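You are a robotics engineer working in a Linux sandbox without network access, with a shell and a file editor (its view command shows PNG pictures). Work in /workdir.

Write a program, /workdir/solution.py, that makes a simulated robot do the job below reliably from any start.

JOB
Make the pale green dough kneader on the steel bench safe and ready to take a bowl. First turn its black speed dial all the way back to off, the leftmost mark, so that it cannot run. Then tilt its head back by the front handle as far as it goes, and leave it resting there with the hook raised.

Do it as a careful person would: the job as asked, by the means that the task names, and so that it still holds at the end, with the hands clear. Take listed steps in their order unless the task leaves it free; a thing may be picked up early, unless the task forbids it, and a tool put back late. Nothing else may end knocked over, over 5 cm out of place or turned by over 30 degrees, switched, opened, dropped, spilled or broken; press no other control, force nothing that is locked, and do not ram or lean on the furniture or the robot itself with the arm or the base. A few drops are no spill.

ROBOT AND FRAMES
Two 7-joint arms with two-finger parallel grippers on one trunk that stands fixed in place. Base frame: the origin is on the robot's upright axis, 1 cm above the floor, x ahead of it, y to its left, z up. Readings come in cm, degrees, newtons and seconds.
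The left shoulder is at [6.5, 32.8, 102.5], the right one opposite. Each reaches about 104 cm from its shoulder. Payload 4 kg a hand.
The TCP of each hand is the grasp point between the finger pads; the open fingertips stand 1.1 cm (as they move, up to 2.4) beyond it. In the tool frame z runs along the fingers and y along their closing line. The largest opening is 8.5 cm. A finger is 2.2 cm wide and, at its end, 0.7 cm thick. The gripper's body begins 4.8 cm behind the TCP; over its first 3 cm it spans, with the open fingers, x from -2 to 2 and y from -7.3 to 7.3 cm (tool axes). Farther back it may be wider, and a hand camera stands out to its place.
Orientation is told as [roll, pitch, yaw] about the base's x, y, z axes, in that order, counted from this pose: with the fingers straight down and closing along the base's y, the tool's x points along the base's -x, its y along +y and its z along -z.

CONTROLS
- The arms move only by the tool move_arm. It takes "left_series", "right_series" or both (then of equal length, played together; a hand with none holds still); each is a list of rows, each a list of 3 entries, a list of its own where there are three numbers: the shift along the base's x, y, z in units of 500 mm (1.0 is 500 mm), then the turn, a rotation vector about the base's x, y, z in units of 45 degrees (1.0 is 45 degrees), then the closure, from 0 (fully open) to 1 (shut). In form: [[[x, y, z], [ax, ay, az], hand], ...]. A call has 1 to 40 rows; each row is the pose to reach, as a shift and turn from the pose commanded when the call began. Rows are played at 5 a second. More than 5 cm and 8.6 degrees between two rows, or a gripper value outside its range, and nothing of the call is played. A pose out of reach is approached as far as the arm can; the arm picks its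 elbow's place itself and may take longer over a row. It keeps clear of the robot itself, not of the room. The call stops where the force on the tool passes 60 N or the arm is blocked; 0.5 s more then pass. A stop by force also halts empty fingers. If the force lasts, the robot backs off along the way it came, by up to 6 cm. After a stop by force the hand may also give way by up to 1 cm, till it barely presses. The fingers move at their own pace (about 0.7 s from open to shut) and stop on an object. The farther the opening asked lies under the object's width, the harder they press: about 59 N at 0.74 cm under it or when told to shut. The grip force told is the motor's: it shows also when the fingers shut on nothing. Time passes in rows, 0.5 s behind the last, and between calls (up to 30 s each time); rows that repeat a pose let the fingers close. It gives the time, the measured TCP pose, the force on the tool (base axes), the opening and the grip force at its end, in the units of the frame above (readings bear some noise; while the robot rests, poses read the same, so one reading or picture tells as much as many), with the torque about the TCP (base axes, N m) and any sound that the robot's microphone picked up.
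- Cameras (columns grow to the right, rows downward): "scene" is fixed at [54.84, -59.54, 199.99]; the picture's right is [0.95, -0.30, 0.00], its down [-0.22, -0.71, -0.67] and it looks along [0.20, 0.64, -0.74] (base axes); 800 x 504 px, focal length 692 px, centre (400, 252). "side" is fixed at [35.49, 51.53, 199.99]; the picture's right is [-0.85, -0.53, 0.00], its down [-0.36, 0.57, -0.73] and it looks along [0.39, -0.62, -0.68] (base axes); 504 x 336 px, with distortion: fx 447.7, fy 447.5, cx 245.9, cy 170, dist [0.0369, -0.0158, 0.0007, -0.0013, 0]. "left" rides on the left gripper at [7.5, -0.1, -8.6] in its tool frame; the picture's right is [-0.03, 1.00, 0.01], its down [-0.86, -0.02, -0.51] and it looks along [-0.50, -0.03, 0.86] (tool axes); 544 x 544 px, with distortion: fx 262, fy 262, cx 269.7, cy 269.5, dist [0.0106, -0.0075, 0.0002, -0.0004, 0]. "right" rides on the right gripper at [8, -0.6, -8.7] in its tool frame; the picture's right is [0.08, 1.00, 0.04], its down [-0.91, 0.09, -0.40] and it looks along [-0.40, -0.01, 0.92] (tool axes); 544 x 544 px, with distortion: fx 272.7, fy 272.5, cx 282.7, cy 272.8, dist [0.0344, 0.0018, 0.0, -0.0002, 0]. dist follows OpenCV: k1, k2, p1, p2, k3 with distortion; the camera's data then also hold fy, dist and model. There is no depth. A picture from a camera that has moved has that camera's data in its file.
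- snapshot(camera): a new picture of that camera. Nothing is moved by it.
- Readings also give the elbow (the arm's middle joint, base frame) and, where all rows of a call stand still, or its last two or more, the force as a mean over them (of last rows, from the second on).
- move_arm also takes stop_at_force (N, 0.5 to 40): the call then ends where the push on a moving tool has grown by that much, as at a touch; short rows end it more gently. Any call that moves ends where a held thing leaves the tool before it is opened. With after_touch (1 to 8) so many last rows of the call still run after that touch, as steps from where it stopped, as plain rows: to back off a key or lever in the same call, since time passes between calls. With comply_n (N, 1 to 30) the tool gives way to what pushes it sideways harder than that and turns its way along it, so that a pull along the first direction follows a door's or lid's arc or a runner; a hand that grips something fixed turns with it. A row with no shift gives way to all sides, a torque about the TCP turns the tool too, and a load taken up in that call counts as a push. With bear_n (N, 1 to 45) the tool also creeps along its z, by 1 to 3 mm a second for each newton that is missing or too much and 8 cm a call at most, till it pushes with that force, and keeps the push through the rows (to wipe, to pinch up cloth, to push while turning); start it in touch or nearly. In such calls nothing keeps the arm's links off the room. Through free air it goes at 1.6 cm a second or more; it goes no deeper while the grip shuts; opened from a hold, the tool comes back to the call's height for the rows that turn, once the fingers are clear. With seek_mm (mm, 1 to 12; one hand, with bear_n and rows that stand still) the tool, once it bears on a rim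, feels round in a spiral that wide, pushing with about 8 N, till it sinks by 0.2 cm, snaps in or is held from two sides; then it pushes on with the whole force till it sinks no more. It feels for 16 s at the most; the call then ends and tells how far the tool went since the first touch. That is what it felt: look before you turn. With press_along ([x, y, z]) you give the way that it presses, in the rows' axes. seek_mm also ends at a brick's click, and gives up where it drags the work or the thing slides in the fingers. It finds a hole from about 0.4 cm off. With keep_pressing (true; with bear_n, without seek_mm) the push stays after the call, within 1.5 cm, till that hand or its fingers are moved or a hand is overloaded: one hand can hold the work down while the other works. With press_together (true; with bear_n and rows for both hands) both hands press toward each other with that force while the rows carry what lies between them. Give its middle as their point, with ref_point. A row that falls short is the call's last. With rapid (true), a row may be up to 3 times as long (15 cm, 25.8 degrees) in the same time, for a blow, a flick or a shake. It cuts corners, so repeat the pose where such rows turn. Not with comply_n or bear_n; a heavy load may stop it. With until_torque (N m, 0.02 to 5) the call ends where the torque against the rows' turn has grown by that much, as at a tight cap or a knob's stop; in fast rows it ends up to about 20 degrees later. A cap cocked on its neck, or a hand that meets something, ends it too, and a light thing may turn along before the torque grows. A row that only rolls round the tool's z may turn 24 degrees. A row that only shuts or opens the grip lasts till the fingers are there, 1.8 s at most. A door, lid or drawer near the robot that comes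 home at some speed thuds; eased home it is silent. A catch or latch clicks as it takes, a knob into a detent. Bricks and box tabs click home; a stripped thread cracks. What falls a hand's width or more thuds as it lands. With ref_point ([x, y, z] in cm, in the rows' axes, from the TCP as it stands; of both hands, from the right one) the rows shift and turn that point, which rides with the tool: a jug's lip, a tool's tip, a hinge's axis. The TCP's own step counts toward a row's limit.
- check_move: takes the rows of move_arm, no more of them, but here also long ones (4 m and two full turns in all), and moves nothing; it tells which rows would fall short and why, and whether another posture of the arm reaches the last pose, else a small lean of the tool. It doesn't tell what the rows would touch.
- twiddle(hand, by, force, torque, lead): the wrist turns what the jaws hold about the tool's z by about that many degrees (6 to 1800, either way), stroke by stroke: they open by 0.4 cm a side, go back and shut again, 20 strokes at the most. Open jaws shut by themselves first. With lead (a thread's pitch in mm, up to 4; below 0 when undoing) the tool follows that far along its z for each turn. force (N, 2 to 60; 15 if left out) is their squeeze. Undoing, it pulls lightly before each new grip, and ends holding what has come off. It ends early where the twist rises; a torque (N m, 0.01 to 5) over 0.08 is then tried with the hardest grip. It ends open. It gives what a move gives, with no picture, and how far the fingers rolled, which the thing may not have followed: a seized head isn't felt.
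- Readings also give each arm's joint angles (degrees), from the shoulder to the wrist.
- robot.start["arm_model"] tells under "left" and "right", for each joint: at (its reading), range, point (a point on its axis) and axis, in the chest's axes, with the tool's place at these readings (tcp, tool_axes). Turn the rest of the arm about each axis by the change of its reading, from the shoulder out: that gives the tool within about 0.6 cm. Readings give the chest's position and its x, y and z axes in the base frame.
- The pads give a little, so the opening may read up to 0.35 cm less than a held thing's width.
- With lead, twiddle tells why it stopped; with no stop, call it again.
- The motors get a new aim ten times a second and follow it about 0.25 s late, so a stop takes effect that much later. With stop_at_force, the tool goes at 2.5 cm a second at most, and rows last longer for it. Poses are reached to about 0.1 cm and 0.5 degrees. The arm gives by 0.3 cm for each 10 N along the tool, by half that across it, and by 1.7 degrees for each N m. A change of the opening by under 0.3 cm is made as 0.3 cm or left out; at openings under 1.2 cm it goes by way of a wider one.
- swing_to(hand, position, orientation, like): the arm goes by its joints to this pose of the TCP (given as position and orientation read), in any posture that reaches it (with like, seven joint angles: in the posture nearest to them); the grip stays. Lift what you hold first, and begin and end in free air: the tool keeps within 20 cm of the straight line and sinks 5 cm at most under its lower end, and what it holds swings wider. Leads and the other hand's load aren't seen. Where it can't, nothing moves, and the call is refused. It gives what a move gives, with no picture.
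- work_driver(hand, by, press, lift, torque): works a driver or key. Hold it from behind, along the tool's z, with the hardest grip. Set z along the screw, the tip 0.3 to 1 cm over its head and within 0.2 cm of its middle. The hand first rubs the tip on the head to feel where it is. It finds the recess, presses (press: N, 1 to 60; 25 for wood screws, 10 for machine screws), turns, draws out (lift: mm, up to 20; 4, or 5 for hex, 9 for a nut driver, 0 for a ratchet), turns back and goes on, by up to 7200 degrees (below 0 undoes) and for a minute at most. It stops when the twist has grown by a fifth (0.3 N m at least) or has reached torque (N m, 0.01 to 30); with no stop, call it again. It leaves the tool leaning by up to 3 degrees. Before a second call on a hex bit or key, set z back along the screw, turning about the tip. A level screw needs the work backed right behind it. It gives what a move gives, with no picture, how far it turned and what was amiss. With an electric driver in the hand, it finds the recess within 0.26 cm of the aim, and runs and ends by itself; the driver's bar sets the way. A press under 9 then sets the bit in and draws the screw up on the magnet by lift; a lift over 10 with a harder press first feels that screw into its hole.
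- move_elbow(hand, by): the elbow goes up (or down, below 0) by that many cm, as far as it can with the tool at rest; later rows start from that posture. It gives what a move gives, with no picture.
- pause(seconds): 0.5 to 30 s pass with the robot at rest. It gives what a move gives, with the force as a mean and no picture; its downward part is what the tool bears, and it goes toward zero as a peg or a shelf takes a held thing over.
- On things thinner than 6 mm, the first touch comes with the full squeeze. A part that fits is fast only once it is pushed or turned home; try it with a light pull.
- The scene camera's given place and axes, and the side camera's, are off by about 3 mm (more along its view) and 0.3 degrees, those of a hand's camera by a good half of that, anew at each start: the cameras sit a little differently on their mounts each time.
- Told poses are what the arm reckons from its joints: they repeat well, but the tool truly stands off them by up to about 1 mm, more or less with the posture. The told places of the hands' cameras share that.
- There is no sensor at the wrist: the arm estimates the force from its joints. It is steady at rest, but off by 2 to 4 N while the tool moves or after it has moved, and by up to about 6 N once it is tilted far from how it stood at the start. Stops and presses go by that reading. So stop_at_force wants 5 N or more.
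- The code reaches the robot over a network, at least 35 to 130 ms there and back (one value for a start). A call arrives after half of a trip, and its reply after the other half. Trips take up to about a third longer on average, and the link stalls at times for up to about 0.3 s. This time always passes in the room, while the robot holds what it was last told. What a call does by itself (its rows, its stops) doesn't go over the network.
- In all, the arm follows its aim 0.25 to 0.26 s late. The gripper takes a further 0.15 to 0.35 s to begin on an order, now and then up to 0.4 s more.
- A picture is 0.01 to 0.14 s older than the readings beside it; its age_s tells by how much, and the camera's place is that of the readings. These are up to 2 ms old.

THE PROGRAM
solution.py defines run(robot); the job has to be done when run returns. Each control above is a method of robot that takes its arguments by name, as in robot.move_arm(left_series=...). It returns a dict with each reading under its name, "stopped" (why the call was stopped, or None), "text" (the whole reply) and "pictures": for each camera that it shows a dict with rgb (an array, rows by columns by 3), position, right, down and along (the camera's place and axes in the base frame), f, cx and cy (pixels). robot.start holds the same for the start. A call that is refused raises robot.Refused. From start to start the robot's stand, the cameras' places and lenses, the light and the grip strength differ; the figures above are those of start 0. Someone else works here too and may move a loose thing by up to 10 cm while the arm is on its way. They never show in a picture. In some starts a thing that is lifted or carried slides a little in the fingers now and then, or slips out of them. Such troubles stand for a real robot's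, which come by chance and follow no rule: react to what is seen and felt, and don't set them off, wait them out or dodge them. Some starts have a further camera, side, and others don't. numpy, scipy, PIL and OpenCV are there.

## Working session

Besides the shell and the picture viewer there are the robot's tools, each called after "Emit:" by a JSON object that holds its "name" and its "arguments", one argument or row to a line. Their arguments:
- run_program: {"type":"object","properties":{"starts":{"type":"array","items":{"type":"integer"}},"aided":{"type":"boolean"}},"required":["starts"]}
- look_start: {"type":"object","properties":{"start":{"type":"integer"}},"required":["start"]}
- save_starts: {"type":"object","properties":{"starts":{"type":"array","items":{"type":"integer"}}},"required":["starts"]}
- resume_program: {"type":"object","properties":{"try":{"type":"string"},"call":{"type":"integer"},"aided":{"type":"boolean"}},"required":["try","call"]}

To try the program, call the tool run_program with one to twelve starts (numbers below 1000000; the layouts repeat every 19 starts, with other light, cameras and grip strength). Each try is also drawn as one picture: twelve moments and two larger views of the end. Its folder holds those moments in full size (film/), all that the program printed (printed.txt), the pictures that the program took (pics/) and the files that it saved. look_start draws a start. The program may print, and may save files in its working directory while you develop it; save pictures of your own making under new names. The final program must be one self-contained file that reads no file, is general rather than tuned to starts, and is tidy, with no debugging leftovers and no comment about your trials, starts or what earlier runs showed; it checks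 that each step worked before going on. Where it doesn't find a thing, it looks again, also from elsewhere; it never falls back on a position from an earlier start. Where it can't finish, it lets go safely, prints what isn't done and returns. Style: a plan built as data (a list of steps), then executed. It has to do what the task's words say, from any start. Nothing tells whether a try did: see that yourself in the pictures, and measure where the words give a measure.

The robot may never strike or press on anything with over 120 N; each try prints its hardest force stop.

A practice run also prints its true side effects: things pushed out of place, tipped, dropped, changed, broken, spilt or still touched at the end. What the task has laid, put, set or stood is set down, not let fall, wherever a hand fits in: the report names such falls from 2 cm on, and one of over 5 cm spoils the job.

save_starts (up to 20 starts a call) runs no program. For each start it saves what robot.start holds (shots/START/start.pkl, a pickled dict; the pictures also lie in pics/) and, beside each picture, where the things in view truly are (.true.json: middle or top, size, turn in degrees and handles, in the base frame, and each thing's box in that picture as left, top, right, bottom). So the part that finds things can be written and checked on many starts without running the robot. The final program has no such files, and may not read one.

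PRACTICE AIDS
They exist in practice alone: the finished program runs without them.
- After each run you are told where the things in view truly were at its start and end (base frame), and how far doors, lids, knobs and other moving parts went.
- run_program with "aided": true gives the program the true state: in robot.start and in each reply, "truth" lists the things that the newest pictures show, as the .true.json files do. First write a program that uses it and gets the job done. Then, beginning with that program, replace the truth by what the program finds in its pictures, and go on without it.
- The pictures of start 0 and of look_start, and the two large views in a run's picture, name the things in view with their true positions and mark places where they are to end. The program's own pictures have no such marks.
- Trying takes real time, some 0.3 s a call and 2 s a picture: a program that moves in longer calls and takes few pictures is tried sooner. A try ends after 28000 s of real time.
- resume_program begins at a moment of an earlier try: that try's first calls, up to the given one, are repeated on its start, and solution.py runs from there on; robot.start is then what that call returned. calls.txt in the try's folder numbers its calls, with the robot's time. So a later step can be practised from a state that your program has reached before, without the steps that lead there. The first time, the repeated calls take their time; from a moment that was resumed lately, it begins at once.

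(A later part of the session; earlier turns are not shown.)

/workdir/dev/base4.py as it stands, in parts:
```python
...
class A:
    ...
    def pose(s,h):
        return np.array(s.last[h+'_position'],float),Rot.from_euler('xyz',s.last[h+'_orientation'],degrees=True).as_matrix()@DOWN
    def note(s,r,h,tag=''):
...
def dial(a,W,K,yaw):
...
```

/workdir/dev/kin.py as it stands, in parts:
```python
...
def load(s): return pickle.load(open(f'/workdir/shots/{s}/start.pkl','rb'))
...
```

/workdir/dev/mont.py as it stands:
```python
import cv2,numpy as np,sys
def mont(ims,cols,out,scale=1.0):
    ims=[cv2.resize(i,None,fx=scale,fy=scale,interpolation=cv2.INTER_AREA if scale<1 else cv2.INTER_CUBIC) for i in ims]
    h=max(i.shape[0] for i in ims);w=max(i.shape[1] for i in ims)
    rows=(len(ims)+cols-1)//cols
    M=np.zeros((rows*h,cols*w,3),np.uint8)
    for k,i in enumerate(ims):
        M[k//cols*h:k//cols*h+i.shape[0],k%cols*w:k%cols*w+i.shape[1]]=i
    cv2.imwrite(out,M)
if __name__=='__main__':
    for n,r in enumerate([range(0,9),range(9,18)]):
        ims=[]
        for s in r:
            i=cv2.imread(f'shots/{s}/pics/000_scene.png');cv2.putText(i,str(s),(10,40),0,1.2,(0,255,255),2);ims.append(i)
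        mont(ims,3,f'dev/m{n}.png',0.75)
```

Emit:
{"name": "resume_program", "arguments": {
  "try": "006_start3",
  "call": 20,
  "aided": true
}}

```text
start 3: the program ran to its end; ended at 113 s after 40 calls; force stops 1, the hardest at 69 N; side effects: none; picture: runs/007_start3/film.png
truly, at the start (base frame, cm): kneader speed dial middle [102.2, -20.4, 101.0], turned to 120.0 degrees (shut 0.0, open 120.0); kneader head middle [96.8, -0.1, 113.6], turned to -0.0 degrees (shut 0.0, open 55.0)
truly, at the end (base frame, cm): kneader speed dial middle [102.2, -20.4, 101.0], turned to 0.0 degrees (shut 0.0, open 120.0); kneader head middle [106.9, -0.6, 124.7], turned to 55.0 degrees (shut 0.0, open 55.0); dough hook middle [90.8, 0.3, 124.4], turned to -0.1 degrees (shut 0.0, open 360.0); water doser key middle [84.0, 45.6, 122.5], slid to -0.0 (shut 0.0, open 0.4); raisin jar middle [110.9, -8.4, 170.0], turned -88.0 degrees
truly, parts that move: kneader speed dial turns from 0 (shut) to 120 (open) degrees: 120 at the start, -0 to 120 on the way, 0 at the end; kneader head turns from 0 (shut) to 55 (open) degrees: -0 at the start, -0 to 55 on the way, 55 at the end; water doser key slides from 0 (shut) to 4 (open) mm: -0 at the start, -0 to -0 on the way, -0 at the end; dough hook turns from 0 (shut) to 360 (open) degrees: -0 at the start, -0.1 to -0 on the way, -0.1 at the end; water doser dial turns from 0 (shut) to 120 (open) degrees: 0 at the start, 0 to 0 on the way, 0 at the end; sieve drawer slides from 0 (shut) to 368 (open) mm: -0 at the start, -0 to -0 on the way, -0 at the end
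left [ -8.  -8.  34.  -3.  34.  -3.  34.  -3.  26. -13.] [-25.  69. -79.  97.   6. -34. -27.] [32. 33. 33. 33. 33. 33. 33. 33. 33. 33. 33. 33. 33. 33. 33.] 2.127697729277532
[[-43.  66. -84. 121.   8. -43. -28.]]
right [-10. -11.  40.  -3.  39.  -3.  38.  -3.  33. -12.] [-23.  68. -78.  97.   4. -36. -25.] [31. 33. 33. 33. 33. 33. 33. 33. 33. 33. 33. 33. 33. 33. 33.] 0.0
[[-40.  66. -83. 121.   6. -45. -27.]]
None [ 0.04635228 -0.06367777 -0.04310829] [-25.2, 67.6, -77.7, 96.8, 6.5, -33.7, -28.5]
None [ 0.01158588  0.00917305 -0.00706737] [-22.7, 67.4, -77.3, 96.7, 5.0, -36.2, -27.2]
2 th 0.1 r 34.74 y 1.89 Ft -12 Fr 3 Fy 1 w 1.20 | th 0.1 r 34.83 y -1.89 Ft -16 Fr 3 Fy -3 w 1.20 | 
3 th 0.5 r 34.73 y 1.88 Ft -19 Fr 5 Fy 1 w 1.20 | th 0.5 r 34.79 y -1.90 Ft -21 Fr 6 Fy -1 w 1.20 | 
4 th 1.3 r 34.72 y 1.91 Ft -23 Fr 3 Fy 0 w 1.20 | th 1.3 r 34.82 y -1.90 Ft -22 Fr 6 Fy -3 w 1.20 | 
6 th 3.2 r 34.73 y 1.87 Ft -23 Fr 5 Fy 1 w 1.20 | th 3.2 r 34.81 y -1.90 Ft -21 Fr 6 Fy -5 w 1.20 | 
10 th 7.2 r 34.70 y 1.89 Ft -25 Fr 6 Fy 4 w 1.20 | th 7.1 r 34.87 y -1.90 Ft -23 Fr 8 Fy -5 w 1.20 | 
20 th 17.6 r 34.71 y 1.89 Ft -24 Fr 7 Fy 2 w 1.20 | th 17.5 r 34.83 y -1.90 Ft -23 Fr 11 Fy -7 w 1.20 | 
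30 th 28.0 r 34.73 y 1.85 Ft -24 Fr 6 Fy 4 w 1.20 | th 28.0 r 34.74 y -1.90 Ft -22 Fr 6 Fy -8 w 1.20 | 
40 th 38.2 r 34.77 y 1.85 Ft -24 Fr 5 Fy 4 w 1.25 | th 38.3 r 34.78 y -1.89 Ft -20 Fr 5 Fy -6 w 1.20 | 
45 th 43.4 r 34.79 y 1.85 Ft -23 Fr 5 Fy 3 w 1.25 | th 43.5 r 34.73 y -1.89 Ft -23 Fr 3 Fy -7 w 1.20 | 
50 th 48.5 r 34.78 y 1.80 Ft -20 Fr 1 Fy 2 w 1.25 | th 48.7 r 34.74 y -1.87 Ft -24 Fr 1 Fy -8 w 1.20 | 
52 th 50.8 r 34.78 y 1.80 Ft -23 Fr 3 Fy 1 w 1.25 | th 50.9 r 34.74 y -1.87 Ft -19 Fr -0 Fy -7 w 1.20 | 
54 th 52.8 r 34.77 y 1.78 Ft -27 Fr 2 Fy 3 w 1.25 | th 53.0 r 34.74 y -1.87 Ft -17 Fr 1 Fy -2 w 1.20 | 
55 th 53.9 r 34.76 y 1.78 Ft -19 Fr 1 Fy 1 w 1.20 | th 54.1 r 34.76 y -1.86 Ft -23 Fr 1 Fy -6 w 1.20 | 
56 th 54.8 r 34.76 y 1.78 Ft -29 Fr 2 Fy 6 w 1.20 | th 55.0 r 34.75 y -1.84 Ft -25 Fr -0 Fy -8 w 1.20 | 
57 th 54.8 r 34.76 y 1.76 Ft -11 Fr 2 Fy -0 w 1.20 | th 55.0 r 34.75 y -1.83 Ft -16 Fr 3 Fy -4 w 1.20 | stopped in row 4 (right hand): the force on the tool passed its limit at 69 N (the readings are from after the stop); the commanded pose is now the measured one
```

```bash
cd /workdir; python3 -c "
import sys;sys.path.insert(0,'dev')
from mont import *
import pickle
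L=lambda n:pickle.load(open(f'runs/007_start3/{n}.pkl','rb'))['rgb'][...,::-1].copy()
z=lambda i:cv2.resize(i,(544,544),interpolation=cv2.INTER_CUBIC)
mont([L('left0'),L('left2'),z(L('s0')[200:472,200:472]),L('left4'),L('left3'),z(L('s1')[60:332,320:592])],3,'dev/a.png',.95)
"
```

```text
(no output)
```

View /workdir/dev/a.png

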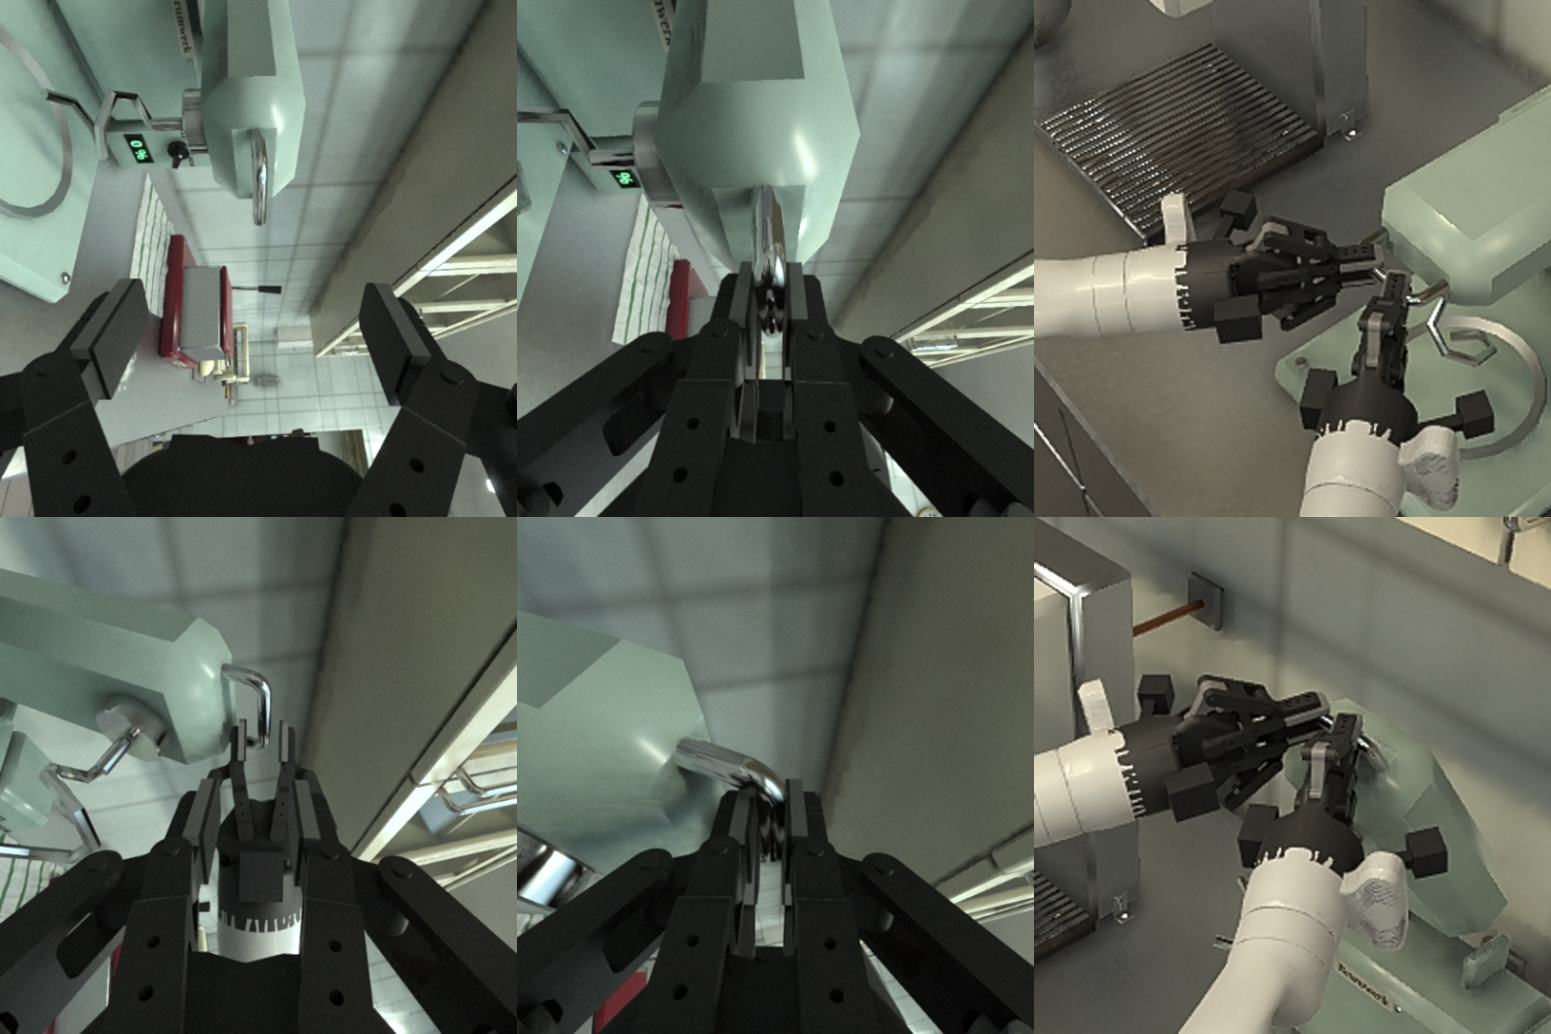

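```bash
cd /workdir; cat > solution.py <<'E'
"""Turn the dough kneader's speed dial to OFF, then tilt its head back to the stop.

The kneader is found by fitting a model of its shape to the pictures. The right hand
turns the dial. The hinge can be stiffer than one outstretched arm is strong, so both
hands lift the handle wherever both can reach, in postures planned for leverage.

Lengths are in cm, angles in degrees, forces in N and torques in N m.
A pose is a pair: the TCP's position and a matrix whose columns are the tool's axes.
"""
from itertools import product
from typing import Callable, NamedTuple

import cv2
import numpy as np
from scipy.ndimage import map_coordinates
from scipy.optimize import least_squares
from scipy.spatial import ConvexHull
from scipy.spatial.transform import Rotation


class StepFailed(Exception):
    """A step's own check shows that it did not work."""


# ---------------------------------------------------------------- geometry

def unit(vectors):
    return vectors / np.maximum(np.linalg.norm(vectors, axis=-1, keepdims=True), 1e-9)


def turn(axes, angles):
    return Rotation.from_euler(axes, angles, degrees=True).as_matrix()


def turn_between(start, end):
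    """The rotation vector that takes one set of axes to another."""
    return Rotation.from_matrix(end @ start.T).as_rotvec(degrees=True)


def blend(start, end, share):
    """The pose that lies this share of the way from one pose to another."""
    swing = Rotation.from_rotvec(share * turn_between(start[1], end[1]), degrees=True)
    return start[0] + share * (end[0] - start[0]), swing.as_matrix() @ start[1]


def backed(pose, distance):
    """The pose drawn back along the fingers."""
    return pose[0] - distance * pose[1][..., 2], pose[1]


def facing(yaw, dip=0.0, roll=0.0):
    """Tool axes with the fingers ahead and the camera on top, then yawed, dipped and rolled."""
    return turn("ZYX", [yaw, dip, roll]) @ np.array([[0, 0, 1], [0, -1, 0], [1, 0, 0]])


def search(score, mean, spread, rounds=16, size=300):
    """Cross-entropy search for the best row; score rates an array of rows at once."""
    rng = np.random.default_rng(0)
    best = mean = np.array(mean, float)
    cov = np.diag(np.square(spread, dtype=float))
    for _ in range(rounds):
        rows = np.vstack([best, rng.multivariate_normal(mean, cov, size)])
        elite = rows[np.argsort(-score(rows))[:size // 8]]
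        cov = 0.3 * cov + 0.7 * (elite - mean).T @ (elite - mean) / len(elite)
        best, mean = elite[0], elite.mean(0)
    return best


# ---------------------------------------------------------------- the kneader's shape
# Its frame: the origin in the middle of the head's hinge, x to the back, y left, z up.

HANDLE = np.array([-34.5, 0.0, 4.5])        # middle of the handle's bar, head down
HANDLE_THICKNESS = 1.2
HEAD_TRAVEL = 55.0
DIAL = np.array([-8.3, -20.0, -8.5])        # where the dial's axis leaves the control box
DIAL_DOT = np.array([-2.9, 0.0, 1.35])      # the white pointer, from there
DIAL_THICKNESS = 1.0                        # of the rib that is gripped
DIAL_OFF = -60.0                            # the pointer's angle, clockwise from upright


class Kneader(NamedTuple):
    """Where the kneader stands, and how its head and dial are turned."""
    x: float
    y: float
    z: float
    yaw: float = 0.0
    tilt: float = 0.0
    dial: float = 0.0
    scale: float = 1.0

    def frame(self, part):
        axes = self.scale * turn("z", self.yaw)
        origin = np.array(self[:3])
        if part == "head":
            return origin, axes @ turn("y", self.tilt)
        if part == "dial":
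            return origin + axes @ DIAL, axes @ turn("x", self.dial)
        return origin, axes

    def place(self, points, part="body"):
        """Points of a part, in the base frame."""
        origin, axes = self.frame(part)
        return origin + np.asarray(points, float) @ axes.T

    def local(self, points, part="body"):
        """Points of the base frame, in a part's frame."""
        origin, axes = self.frame(part)
        return (points - origin) @ axes / self.scale ** 2

    def tilt_at(self, point):
        """The head's tilt when its handle is at this point."""
        x, _, z = self.local(point)
        return np.degrees(np.arctan2(z, -x) - np.arctan2(HANDLE[2], -HANDLE[0]))


class Solid:
    """A convex piece of the kneader, with the part it belongs to and its colour."""

    def __init__(self, part, colour, corners):
        self.part, self.colour, self.corners = part, colour, np.array(corners, float)
        hull = ConvexHull(self.corners)
        self.planes = hull.equations
        self.edges = [(i, j, *self.corners[np.delete(hull.simplices[i], k)])
                      for i, others in enumerate(hull.neighbors)
                      for k, j in enumerate(others) if i < j]

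    def outline(self, eye, spacing):
        """Rows of (point, direction) on the outline seen from eye, spacing radians apart."""
        front = self.planes @ np.append(eye, 1) > 0
        rows = []
        for i, j, a, b in self.edges:
            if front[i] != front[j]:
                count = round(np.linalg.norm(unit(a - eye) - unit(b - eye)) / spacing)
                rows += [(a + (b - a) * (k + 0.5) / count, unit(b - a)) for k in range(count)]
        return np.reshape(rows, (-1, 2, 3))

    def crossed(self, eye, points, margin):
        """Which lines of sight through the points pass within margin of this solid."""
        gap = self.planes @ np.append(eye, 1) - margin
        rate = (points - eye) @ self.planes[:, :3].T + 1e-12
        enter = np.where(rate < 0, -gap / rate, 0).max(1)
        leave = np.where(rate > 0, -gap / rate, np.inf).min(1)
        return enter < leave


def block(low, high, chamfer=0.0):
    middle, half = np.add(high, low) / 2, np.subtract(high, low) / 2
    return np.unique([middle + np.array(signs) * (half - chamfer * (1 - face))
                      for signs in product((-1, 1), repeat=3) for face in np.eye(3)], axis=0)


def disc(front, radius):
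    return [(x, radius * np.cos(a), radius * np.sin(a))
            for x in (front, 0) for a in np.radians(np.arange(0, 360, 15))]


HOUSING = [
    Solid("body", "green", block((-38, -15.2, -21.5), (5, 15.2, -19), 1.0)),      # foot
    Solid("body", "green", block((-8, -15, -19), (5, 15, -2), 1.8)),      # column
    Solid("body", "green", block((-8.3, -25.5, -21.5), (4, -14.5, -1.5), 1.0)),      # control box
    Solid("head", "green", block((-31, -7, 0), (0, 7, 9), 2.8)),
]
CONTROLS = [
    Solid("body", "dark", block((-8.5, -23.4, -17.0), (-8.3, -16.6, -14.0))),      # display
    Solid("dial", "dark", disc(-0.8, 2.0)),
    Solid("dial", "dark", block((-2.8, -0.5, -1.9), (-0.8, 0.5, 1.9))),      # rib
]


# ---------------------------------------------------------------- seeing

EDGE_CONTRAST = {"green": 2.5, "dark": 15.0}    # least fall across an outline, in grey levels


class View:
    """A picture with its camera's data, as maps of how green and how dark it is."""

    def __init__(self, name, picture, hand_pose=None):
        self.name, self.picture, self.hand_pose = name, picture, hand_pose
        self.eye = np.array(picture["position"], float)
        self.axes = np.array([picture[key] for key in ("right", "down", "along")], float)
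        self.mount = np.zeros(6)    # shift and turn of the camera against its told place
        self.mount_spread = np.repeat([0.3, 0.3] if hand_pose is None else [0.17, 0.17], 3)
        rgb = cv2.GaussianBlur(np.asarray(picture["rgb"], np.float32), (0, 0), 0.8)
        grey = rgb.mean(2)
        lit = rgb[grey >= np.percentile(grey, 35)] + 1
        rgb = rgb * np.median(lit[:, 1:2] / lit, axis=0)
        green = rgb @ np.float32([-0.6, 1.0, -0.4])
        share = cv2.GaussianBlur(green / (grey + 15), (0, 0), 1.5)
        painted = cv2.GaussianBlur(np.clip((share - 0.025) / 0.05, 0, 1), (0, 0), 1.5)
        self.maps = {"green": green, "dark": -grey, "painted": painted}

    def project(self, points, mount=None):
        mount = self.mount if mount is None else mount
        rays = (points - self.eye) @ self.axes.T - mount[:3]
        rays = rays - np.cross(np.radians(mount[3:]), rays)
        depth = np.maximum(rays[..., 2], 1e-3)
        x, y = rays[..., 0] / depth, rays[..., 1] / depth
        lens = self.picture
        k1, k2, p1, p2, k3 = lens.get("dist", np.zeros(5))
        r2 = np.minimum(x * x + y * y, 3.0)
        gain = 1 + r2 * (k1 + r2 * (k2 + r2 * k3))
        u = x * gain + 2 * p1 * x * y + p2 * (r2 + 2 * x * x)
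        v = y * gain + 2 * p2 * x * y + p1 * (r2 + 2 * y * y)
        return np.stack([lens["cx"] + lens["f"] * u, lens["cy"] + lens.get("fy", lens["f"]) * v], -1)

    def sample(self, name, pixels):
        return map_coordinates(self.maps[name], [pixels[..., 1] - 0.5, pixels[..., 0] - 0.5],
                               order=1, mode="nearest")

    def shows(self, points):
        """Which points lie in the picture and, for a hand's camera, clear of its fingers."""
        pixels = self.project(points)
        size = np.array(self.maps["dark"].shape[::-1])
        inside = np.all((pixels > 6) & (pixels < size - 6), -1) & ((points - self.eye) @ self.axes[2] > 2)
        if self.hand_pose is None:
            return inside
        position, axes = self.hand_pose
        fingertips = position + axes @ [1.3, 0.0, 1.6]
        return inside & ((points - self.eye) @ np.cross(axes[:, 1], fingertips - self.eye) > 0)


class Edges(NamedTuple):
    """Points on a solid's outline, and where a view shows the edge at each."""
    view: View
    solid: Solid
    points: np.ndarray
    normals: np.ndarray
    pixels: np.ndarray
    sought: int

    def misses(self, kneader, mount=None):
        drawn = self.view.project(kneader.place(self.points, self.solid.part), mount)
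        return np.sum((drawn - self.pixels) * self.normals, 1)


def find_edges(view, kneader, solid, reach):
    """Seek the edge of a solid's colour within reach pixels of its expected outline."""
    rows = solid.outline(kneader.local(view.eye, solid.part), 6 / view.picture["f"])
    places = kneader.place(rows[:, 0], solid.part)
    free = view.shows(places)
    for other in HOUSING + CONTROLS:
        if other is not solid and (other.colour == solid.colour or other.part == "head"):
            free &= ~other.crossed(kneader.local(view.eye, other.part), kneader.local(places, other.part),
                                   0.7 if solid.colour == "green" else 0.05)
    points, directions = rows[free, 0], rows[free, 1]
    pixels = view.project(places[free])
    along = unit(view.project(kneader.place(points + 0.05 * directions, solid.part)) - pixels)
    inward = view.project(kneader.place(0.99 * points + 0.01 * solid.corners.mean(0), solid.part)) - pixels
    normals = along[:, ::-1] * [1, -1]
    normals *= -np.sign(np.sum(normals * inward, 1))[:, None]

    offsets = np.arange(-reach - 1.5, reach + 1.6, 0.5)
    across = pixels[:, None] + offsets[:, None] * normals[:, None]
    profile = np.mean([view.sample(solid.colour, across + side * along[:, None]) for side in range(-2, 3)], 0)
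    fall = profile[:, :-4] - profile[:, 4:]
    peak = fall[:, 1:-1].argmax(1) + 1
    before, at, after = (fall[np.arange(len(peak)), peak + k] for k in (-1, 0, 1))
    found = (at > EDGE_CONTRAST[solid.colour]) & (at > before) & (at > after)
    shift = offsets[peak + 2] + 0.25 * (after - before) / np.maximum(2 * at - before - after, 1e-6)
    seen = pixels + shift[:, None] * normals
    return Edges(view, solid, points[found], normals[found], seen[found], len(points))


def fit(views, kneader, solids, free, reaches=(6, 4, 3), calibrate=True):
    """Adjust the free fields, and the cameras' mounts, till the outlines meet the edges seen.

    Gives the kneader and the share of the outline that was then found in place.
    """
    cameras = {view.name: view for view in views} if calibrate else {}

    def unpack(values):
        errors = values[len(free):].reshape(-1, 6)
        mounts = {name: error * view.mount_spread for (name, view), error in zip(cameras.items(), errors)}
        return kneader._replace(**dict(zip(free, values))), mounts

    def residuals(values, edges, softness):
        guess, mounts = unpack(values)
        misses = np.concatenate([e.misses(guess, mounts.get(e.view.name)) for e in edges])
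        softened = np.sign(misses) * np.sqrt(np.log1p((misses / softness) ** 2))
        return np.concatenate([0.5 * softened, values[len(free):], [(guess.scale - 1) / 0.02]])

    values = np.concatenate([[getattr(kneader, key) for key in free]]
                            + [view.mount / view.mount_spread for view in cameras.values()])
    for reach in reaches:
        edges = [find_edges(view, kneader, solid, reach) for view in views for solid in solids]
        sought = sum(e.sought for e in edges)
        edges = [e for e in edges if len(e.points)]
        if sum(len(e.points) for e in edges) < 15:
            return kneader, 0.0
        values = least_squares(residuals, values, x_scale="jac", max_nfev=8, args=(edges, reach / 4)).x
        kneader, mounts = unpack(values)
        for view in views:
            view.mount = mounts.get(view.name, view.mount)
    return kneader, sum(np.sum(np.abs(e.misses(kneader)) < 1.5) for e in edges) / sought


def greenness(views, points):
    """For each set of points, how much of it the views show in the kneader's paint."""
    return np.mean([np.where(view.shows(points), view.sample("painted", view.project(points)), 0.4)
                    for view in views], axis=(0, -1))


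def body_points(kneader):
    return np.vstack([kneader.place(share * solid.corners + (1 - share) * solid.corners.mean(0), solid.part)
                      for solid in HOUSING for share in (0.95, 0.6)])


def locate(views):
    """A rough place for the kneader, from a search of the whole space before the robot."""
    grid = np.array(list(product(range(84, 136, 4), range(-48, 49, 4), range(94, 126, 5))), float)
    start = grid[greenness(views, grid[:, None] + body_points(Kneader(0, 0, 0))[::3]).argmax()]

    def score(rows):
        return greenness(views, np.array([body_points(Kneader(*row)) for row in rows])) \
            - 0.02 * np.abs(rows[:, 4] - np.clip(rows[:, 4], 0, HEAD_TRAVEL))

    return Kneader(*search(score, [*start, 0, 10], [4, 4, 4, 12, 20], rounds=12, size=160))


def read_tilt(views, kneader):
    """The kneader with its head's tilt as the views show it."""
    guesses = [kneader._replace(tilt=tilt) for tilt in np.arange(0, HEAD_TRAVEL + 6)]
    rough = guesses[greenness(views, np.array([body_points(guess) for guess in guesses])).argmax()]
    kneader, matched = fit(views, rough, HOUSING[-1:], ["tilt"], (12, 6, 3), calibrate=False)
    if matched < 0.3:
        raise StepFailed("the head's outline is not clear in the pictures")
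    return kneader


def read_dial(views, kneader):
    """The kneader with its dial's angle as close views show it: a white dot on a dark rib."""
    guesses = [kneader._replace(dial=angle) for angle in np.arange(-120.0, 240.0, 2)]
    marks = [DIAL_DOT * [1, 1, share] for share in (1, 0.4, 0, -0.5, -1)]
    points = np.array([guess.place(marks, "dial") for guess in guesses])
    dark = np.mean([view.sample("dark", view.project(points)) for view in views], 0)
    contrast = dark[:, 1:].min(1) - dark[:, 0]
    kneader, matched = fit(views, guesses[contrast.argmax()], CONTROLS[1:], ["dial"], calibrate=False)
    if contrast.max() < 25 or matched < 0.4:
        raise StepFailed("the dial's pointer is not clear in the pictures")
    return kneader
E
cat > dev/calib.py <<'E'
import sys,glob,os;sys.path.insert(0,'/workdir')
import solution as S
from solution import *
from kin import frame,load
import pickle
np.set_printoptions(precision=2,suppress=True,linewidth=200)
def true(s):
    p=frame(s%19)[0];return Kneader(*p[:3],np.degrees(p[3]))
def handview(name,pic,run):
    import json
    j=json.load(open(f'{run}/pics/000_{name}.json'))
    A0=np.array([j[k] for k in('right','down','along')]).T;A=np.array([pic[k] for k in('right','down','along')]).T
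    M=A@A0.T;p0=np.array([37.35,33.54 if name=='left' else -33.54,112.92])
    return View(name,pic,(np.array(pic['position'])+M@(p0-j['position']),M@np.diag([-1.,1,-1])))
def rp(run,n):
    import json
    j=json.load(open(f'{run}/pics/{n}.json'));j['rgb']=cv2.imread(f'{run}/pics/{n}.png')[...,::-1];return j
def runviews(s):
    run=f'/workdir/runs/006_start{s}';L=lambda n:pickle.load(open(f'{run}/{n}.pkl','rb'))
    fixed=[View(n,rp(run,'000_'+n)) for n in('scene','side') if os.path.exists(f'{run}/pics/000_{n}.png')]
    return fixed,[handview('left',L('l0'),run),handview('right',L('r0'),run)],[handview('right',L(n),run) for n in('d0','d1')],[handview('right',L('d6'),run)]
ST=[3,10,22,29,41,48,8,4,2,18,0,13]
P=[[-38,-15.2,-21.5,5,15.2,-19,1.],[-8,-15,-19,5,15,-2,1.8],[-8.3,-25.5,-21.5,4,-14.5,-1.5,1.],[-31,-7,0,0,7,9,2.8],[-8.5,-23.4,-17.0,-8.3,-16.6,-14.0],[-.8,2.,0],[-2.8,-.5,-1.9,-.8,.5,1.9]]
def mk(p):
    if len(p)==3: return np.array([(x, p[1]*np.cos(a), p[1]*np.sin(a)) for x in (p[0], p[2]) for a in np.radians(np.arange(0, 360, 15))])
    return block(p[:3],p[3:6],p[6] if len(p)>6 else 0)
if __name__=='__main__':
    data=[]
    for s in ST:
        a,b,c,d=runviews(s);data.append((true(s)._replace(dial=60),a+b+c,d))
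    for s in range(19):
        if s not in ST:
            st=load(s)['pictures'];data.append((true(s)._replace(dial=60),[View(n,st[n]) for n in('scene','side')],[]))
    SOL=HOUSING+CONTROLS
    for reach in (8,5,4,3,3,3,3):
        obs=[[] for _ in SOL];ms=[]
        for k,vs,extra in data:
            _,m=fit(vs,k,SOL,[],(reach,));ms.append(m)
            for v in extra:v.mount=vs[-1].mount
            for v in vs+extra:
                kk=k._replace(dial=-60) if v in extra else k
                for i,so in enumerate(SOL):
                    e=find_edges(v,kk,so,reach)
                    if not len(e.points):continue
                    m0=e.misses(kk);G=np.stack([(e._replace(points=e.points+.01*d).misses(kk)-m0)/.01 for d in np.eye(3)],1)
                    obs[i].append(np.c_[G,(G*e.points).sum(1)-m0])
        for i,so in enumerate(SOL):
            O=np.vstack(obs[i]);p0=np.array(P[i],float)
            r=least_squares(lambda p:np.r_[(O[:,:3]@mk(p).T).max(1)-O[:,3],(p-p0)*3],p0,loss='soft_l1',f_scale=.4)
            P[i]=r.x
            if i==4:P[i][3]=max(P[i][3],P[i][0]+.05)
            so.__init__(so.part,so.colour,mk(P[i]))
            last=(len(O),np.median(np.abs(r.fun)).round(2));obs[i]=last
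    for p,o in zip(P,obs):print(p,o)
    print(np.round(ms,2))
    for n in('scene','side','left','right'):
        M=np.array([[v for v in vs if v.name==n][0].mount for _,vs,_ in data if any(v.name==n for v in vs)]);print(n,M.mean(0),M.std(0))
E
cd dev; time OMP_NUM_THREADS=1 python3 calib.py
```

```text
[-38.02 -14.94 -21.45   5.    14.88 -18.27   1.24] (1944, np.float64(0.2))
[ -8.09 -15.01 -19.     3.91  14.97  -1.49   1.47] (578, np.float64(0.29))
[ -8.06 -25.99 -21.36   3.86 -15.07  -1.49   0.98] (2334, np.float64(0.29))
[-31.02  -7.04   0.    -0.09   7.     8.53   2.52] (2203, np.float64(0.25))
[ -8.15 -23.51 -17.05  -8.1  -16.54 -13.84] (976, np.float64(0.35))
[-0.73  1.99 -0.05] (700, np.float64(0.45))
[-2.9  -0.5  -2.01 -1.1   0.49  2.02] (465, np.float64(0.39))
[0.71 0.82 0.43 0.7  0.87 0.7  0.76 0.88 0.69 0.84 0.87 0.61 0.87 0.62 0.81 0.79 0.89 0.86 0.74 0.83 0.8  0.86 0.86]
scene [ 0.02 -0.05 -0.06  0.08  0.07 -0.07] [0.08 0.09 0.28 0.16 0.15 0.11]
side [-0.   -0.03 -0.    0.06 -0.02 -0.01] [0.04 0.04 0.08 0.1  0.09 0.06]
left [ 0.03  0.06  0.02 -0.07  0.02 -0.02] [0.06 0.08 0.09 0.08 0.08 0.05]
right [ 0.07  0.06  0.05  0.03 -0.06  0.02] [0.08 0.12 0.27 0.11 0.15 0.1 ]
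real	0m54.943s
user	0m54.096s
sys	0m0.615s
```

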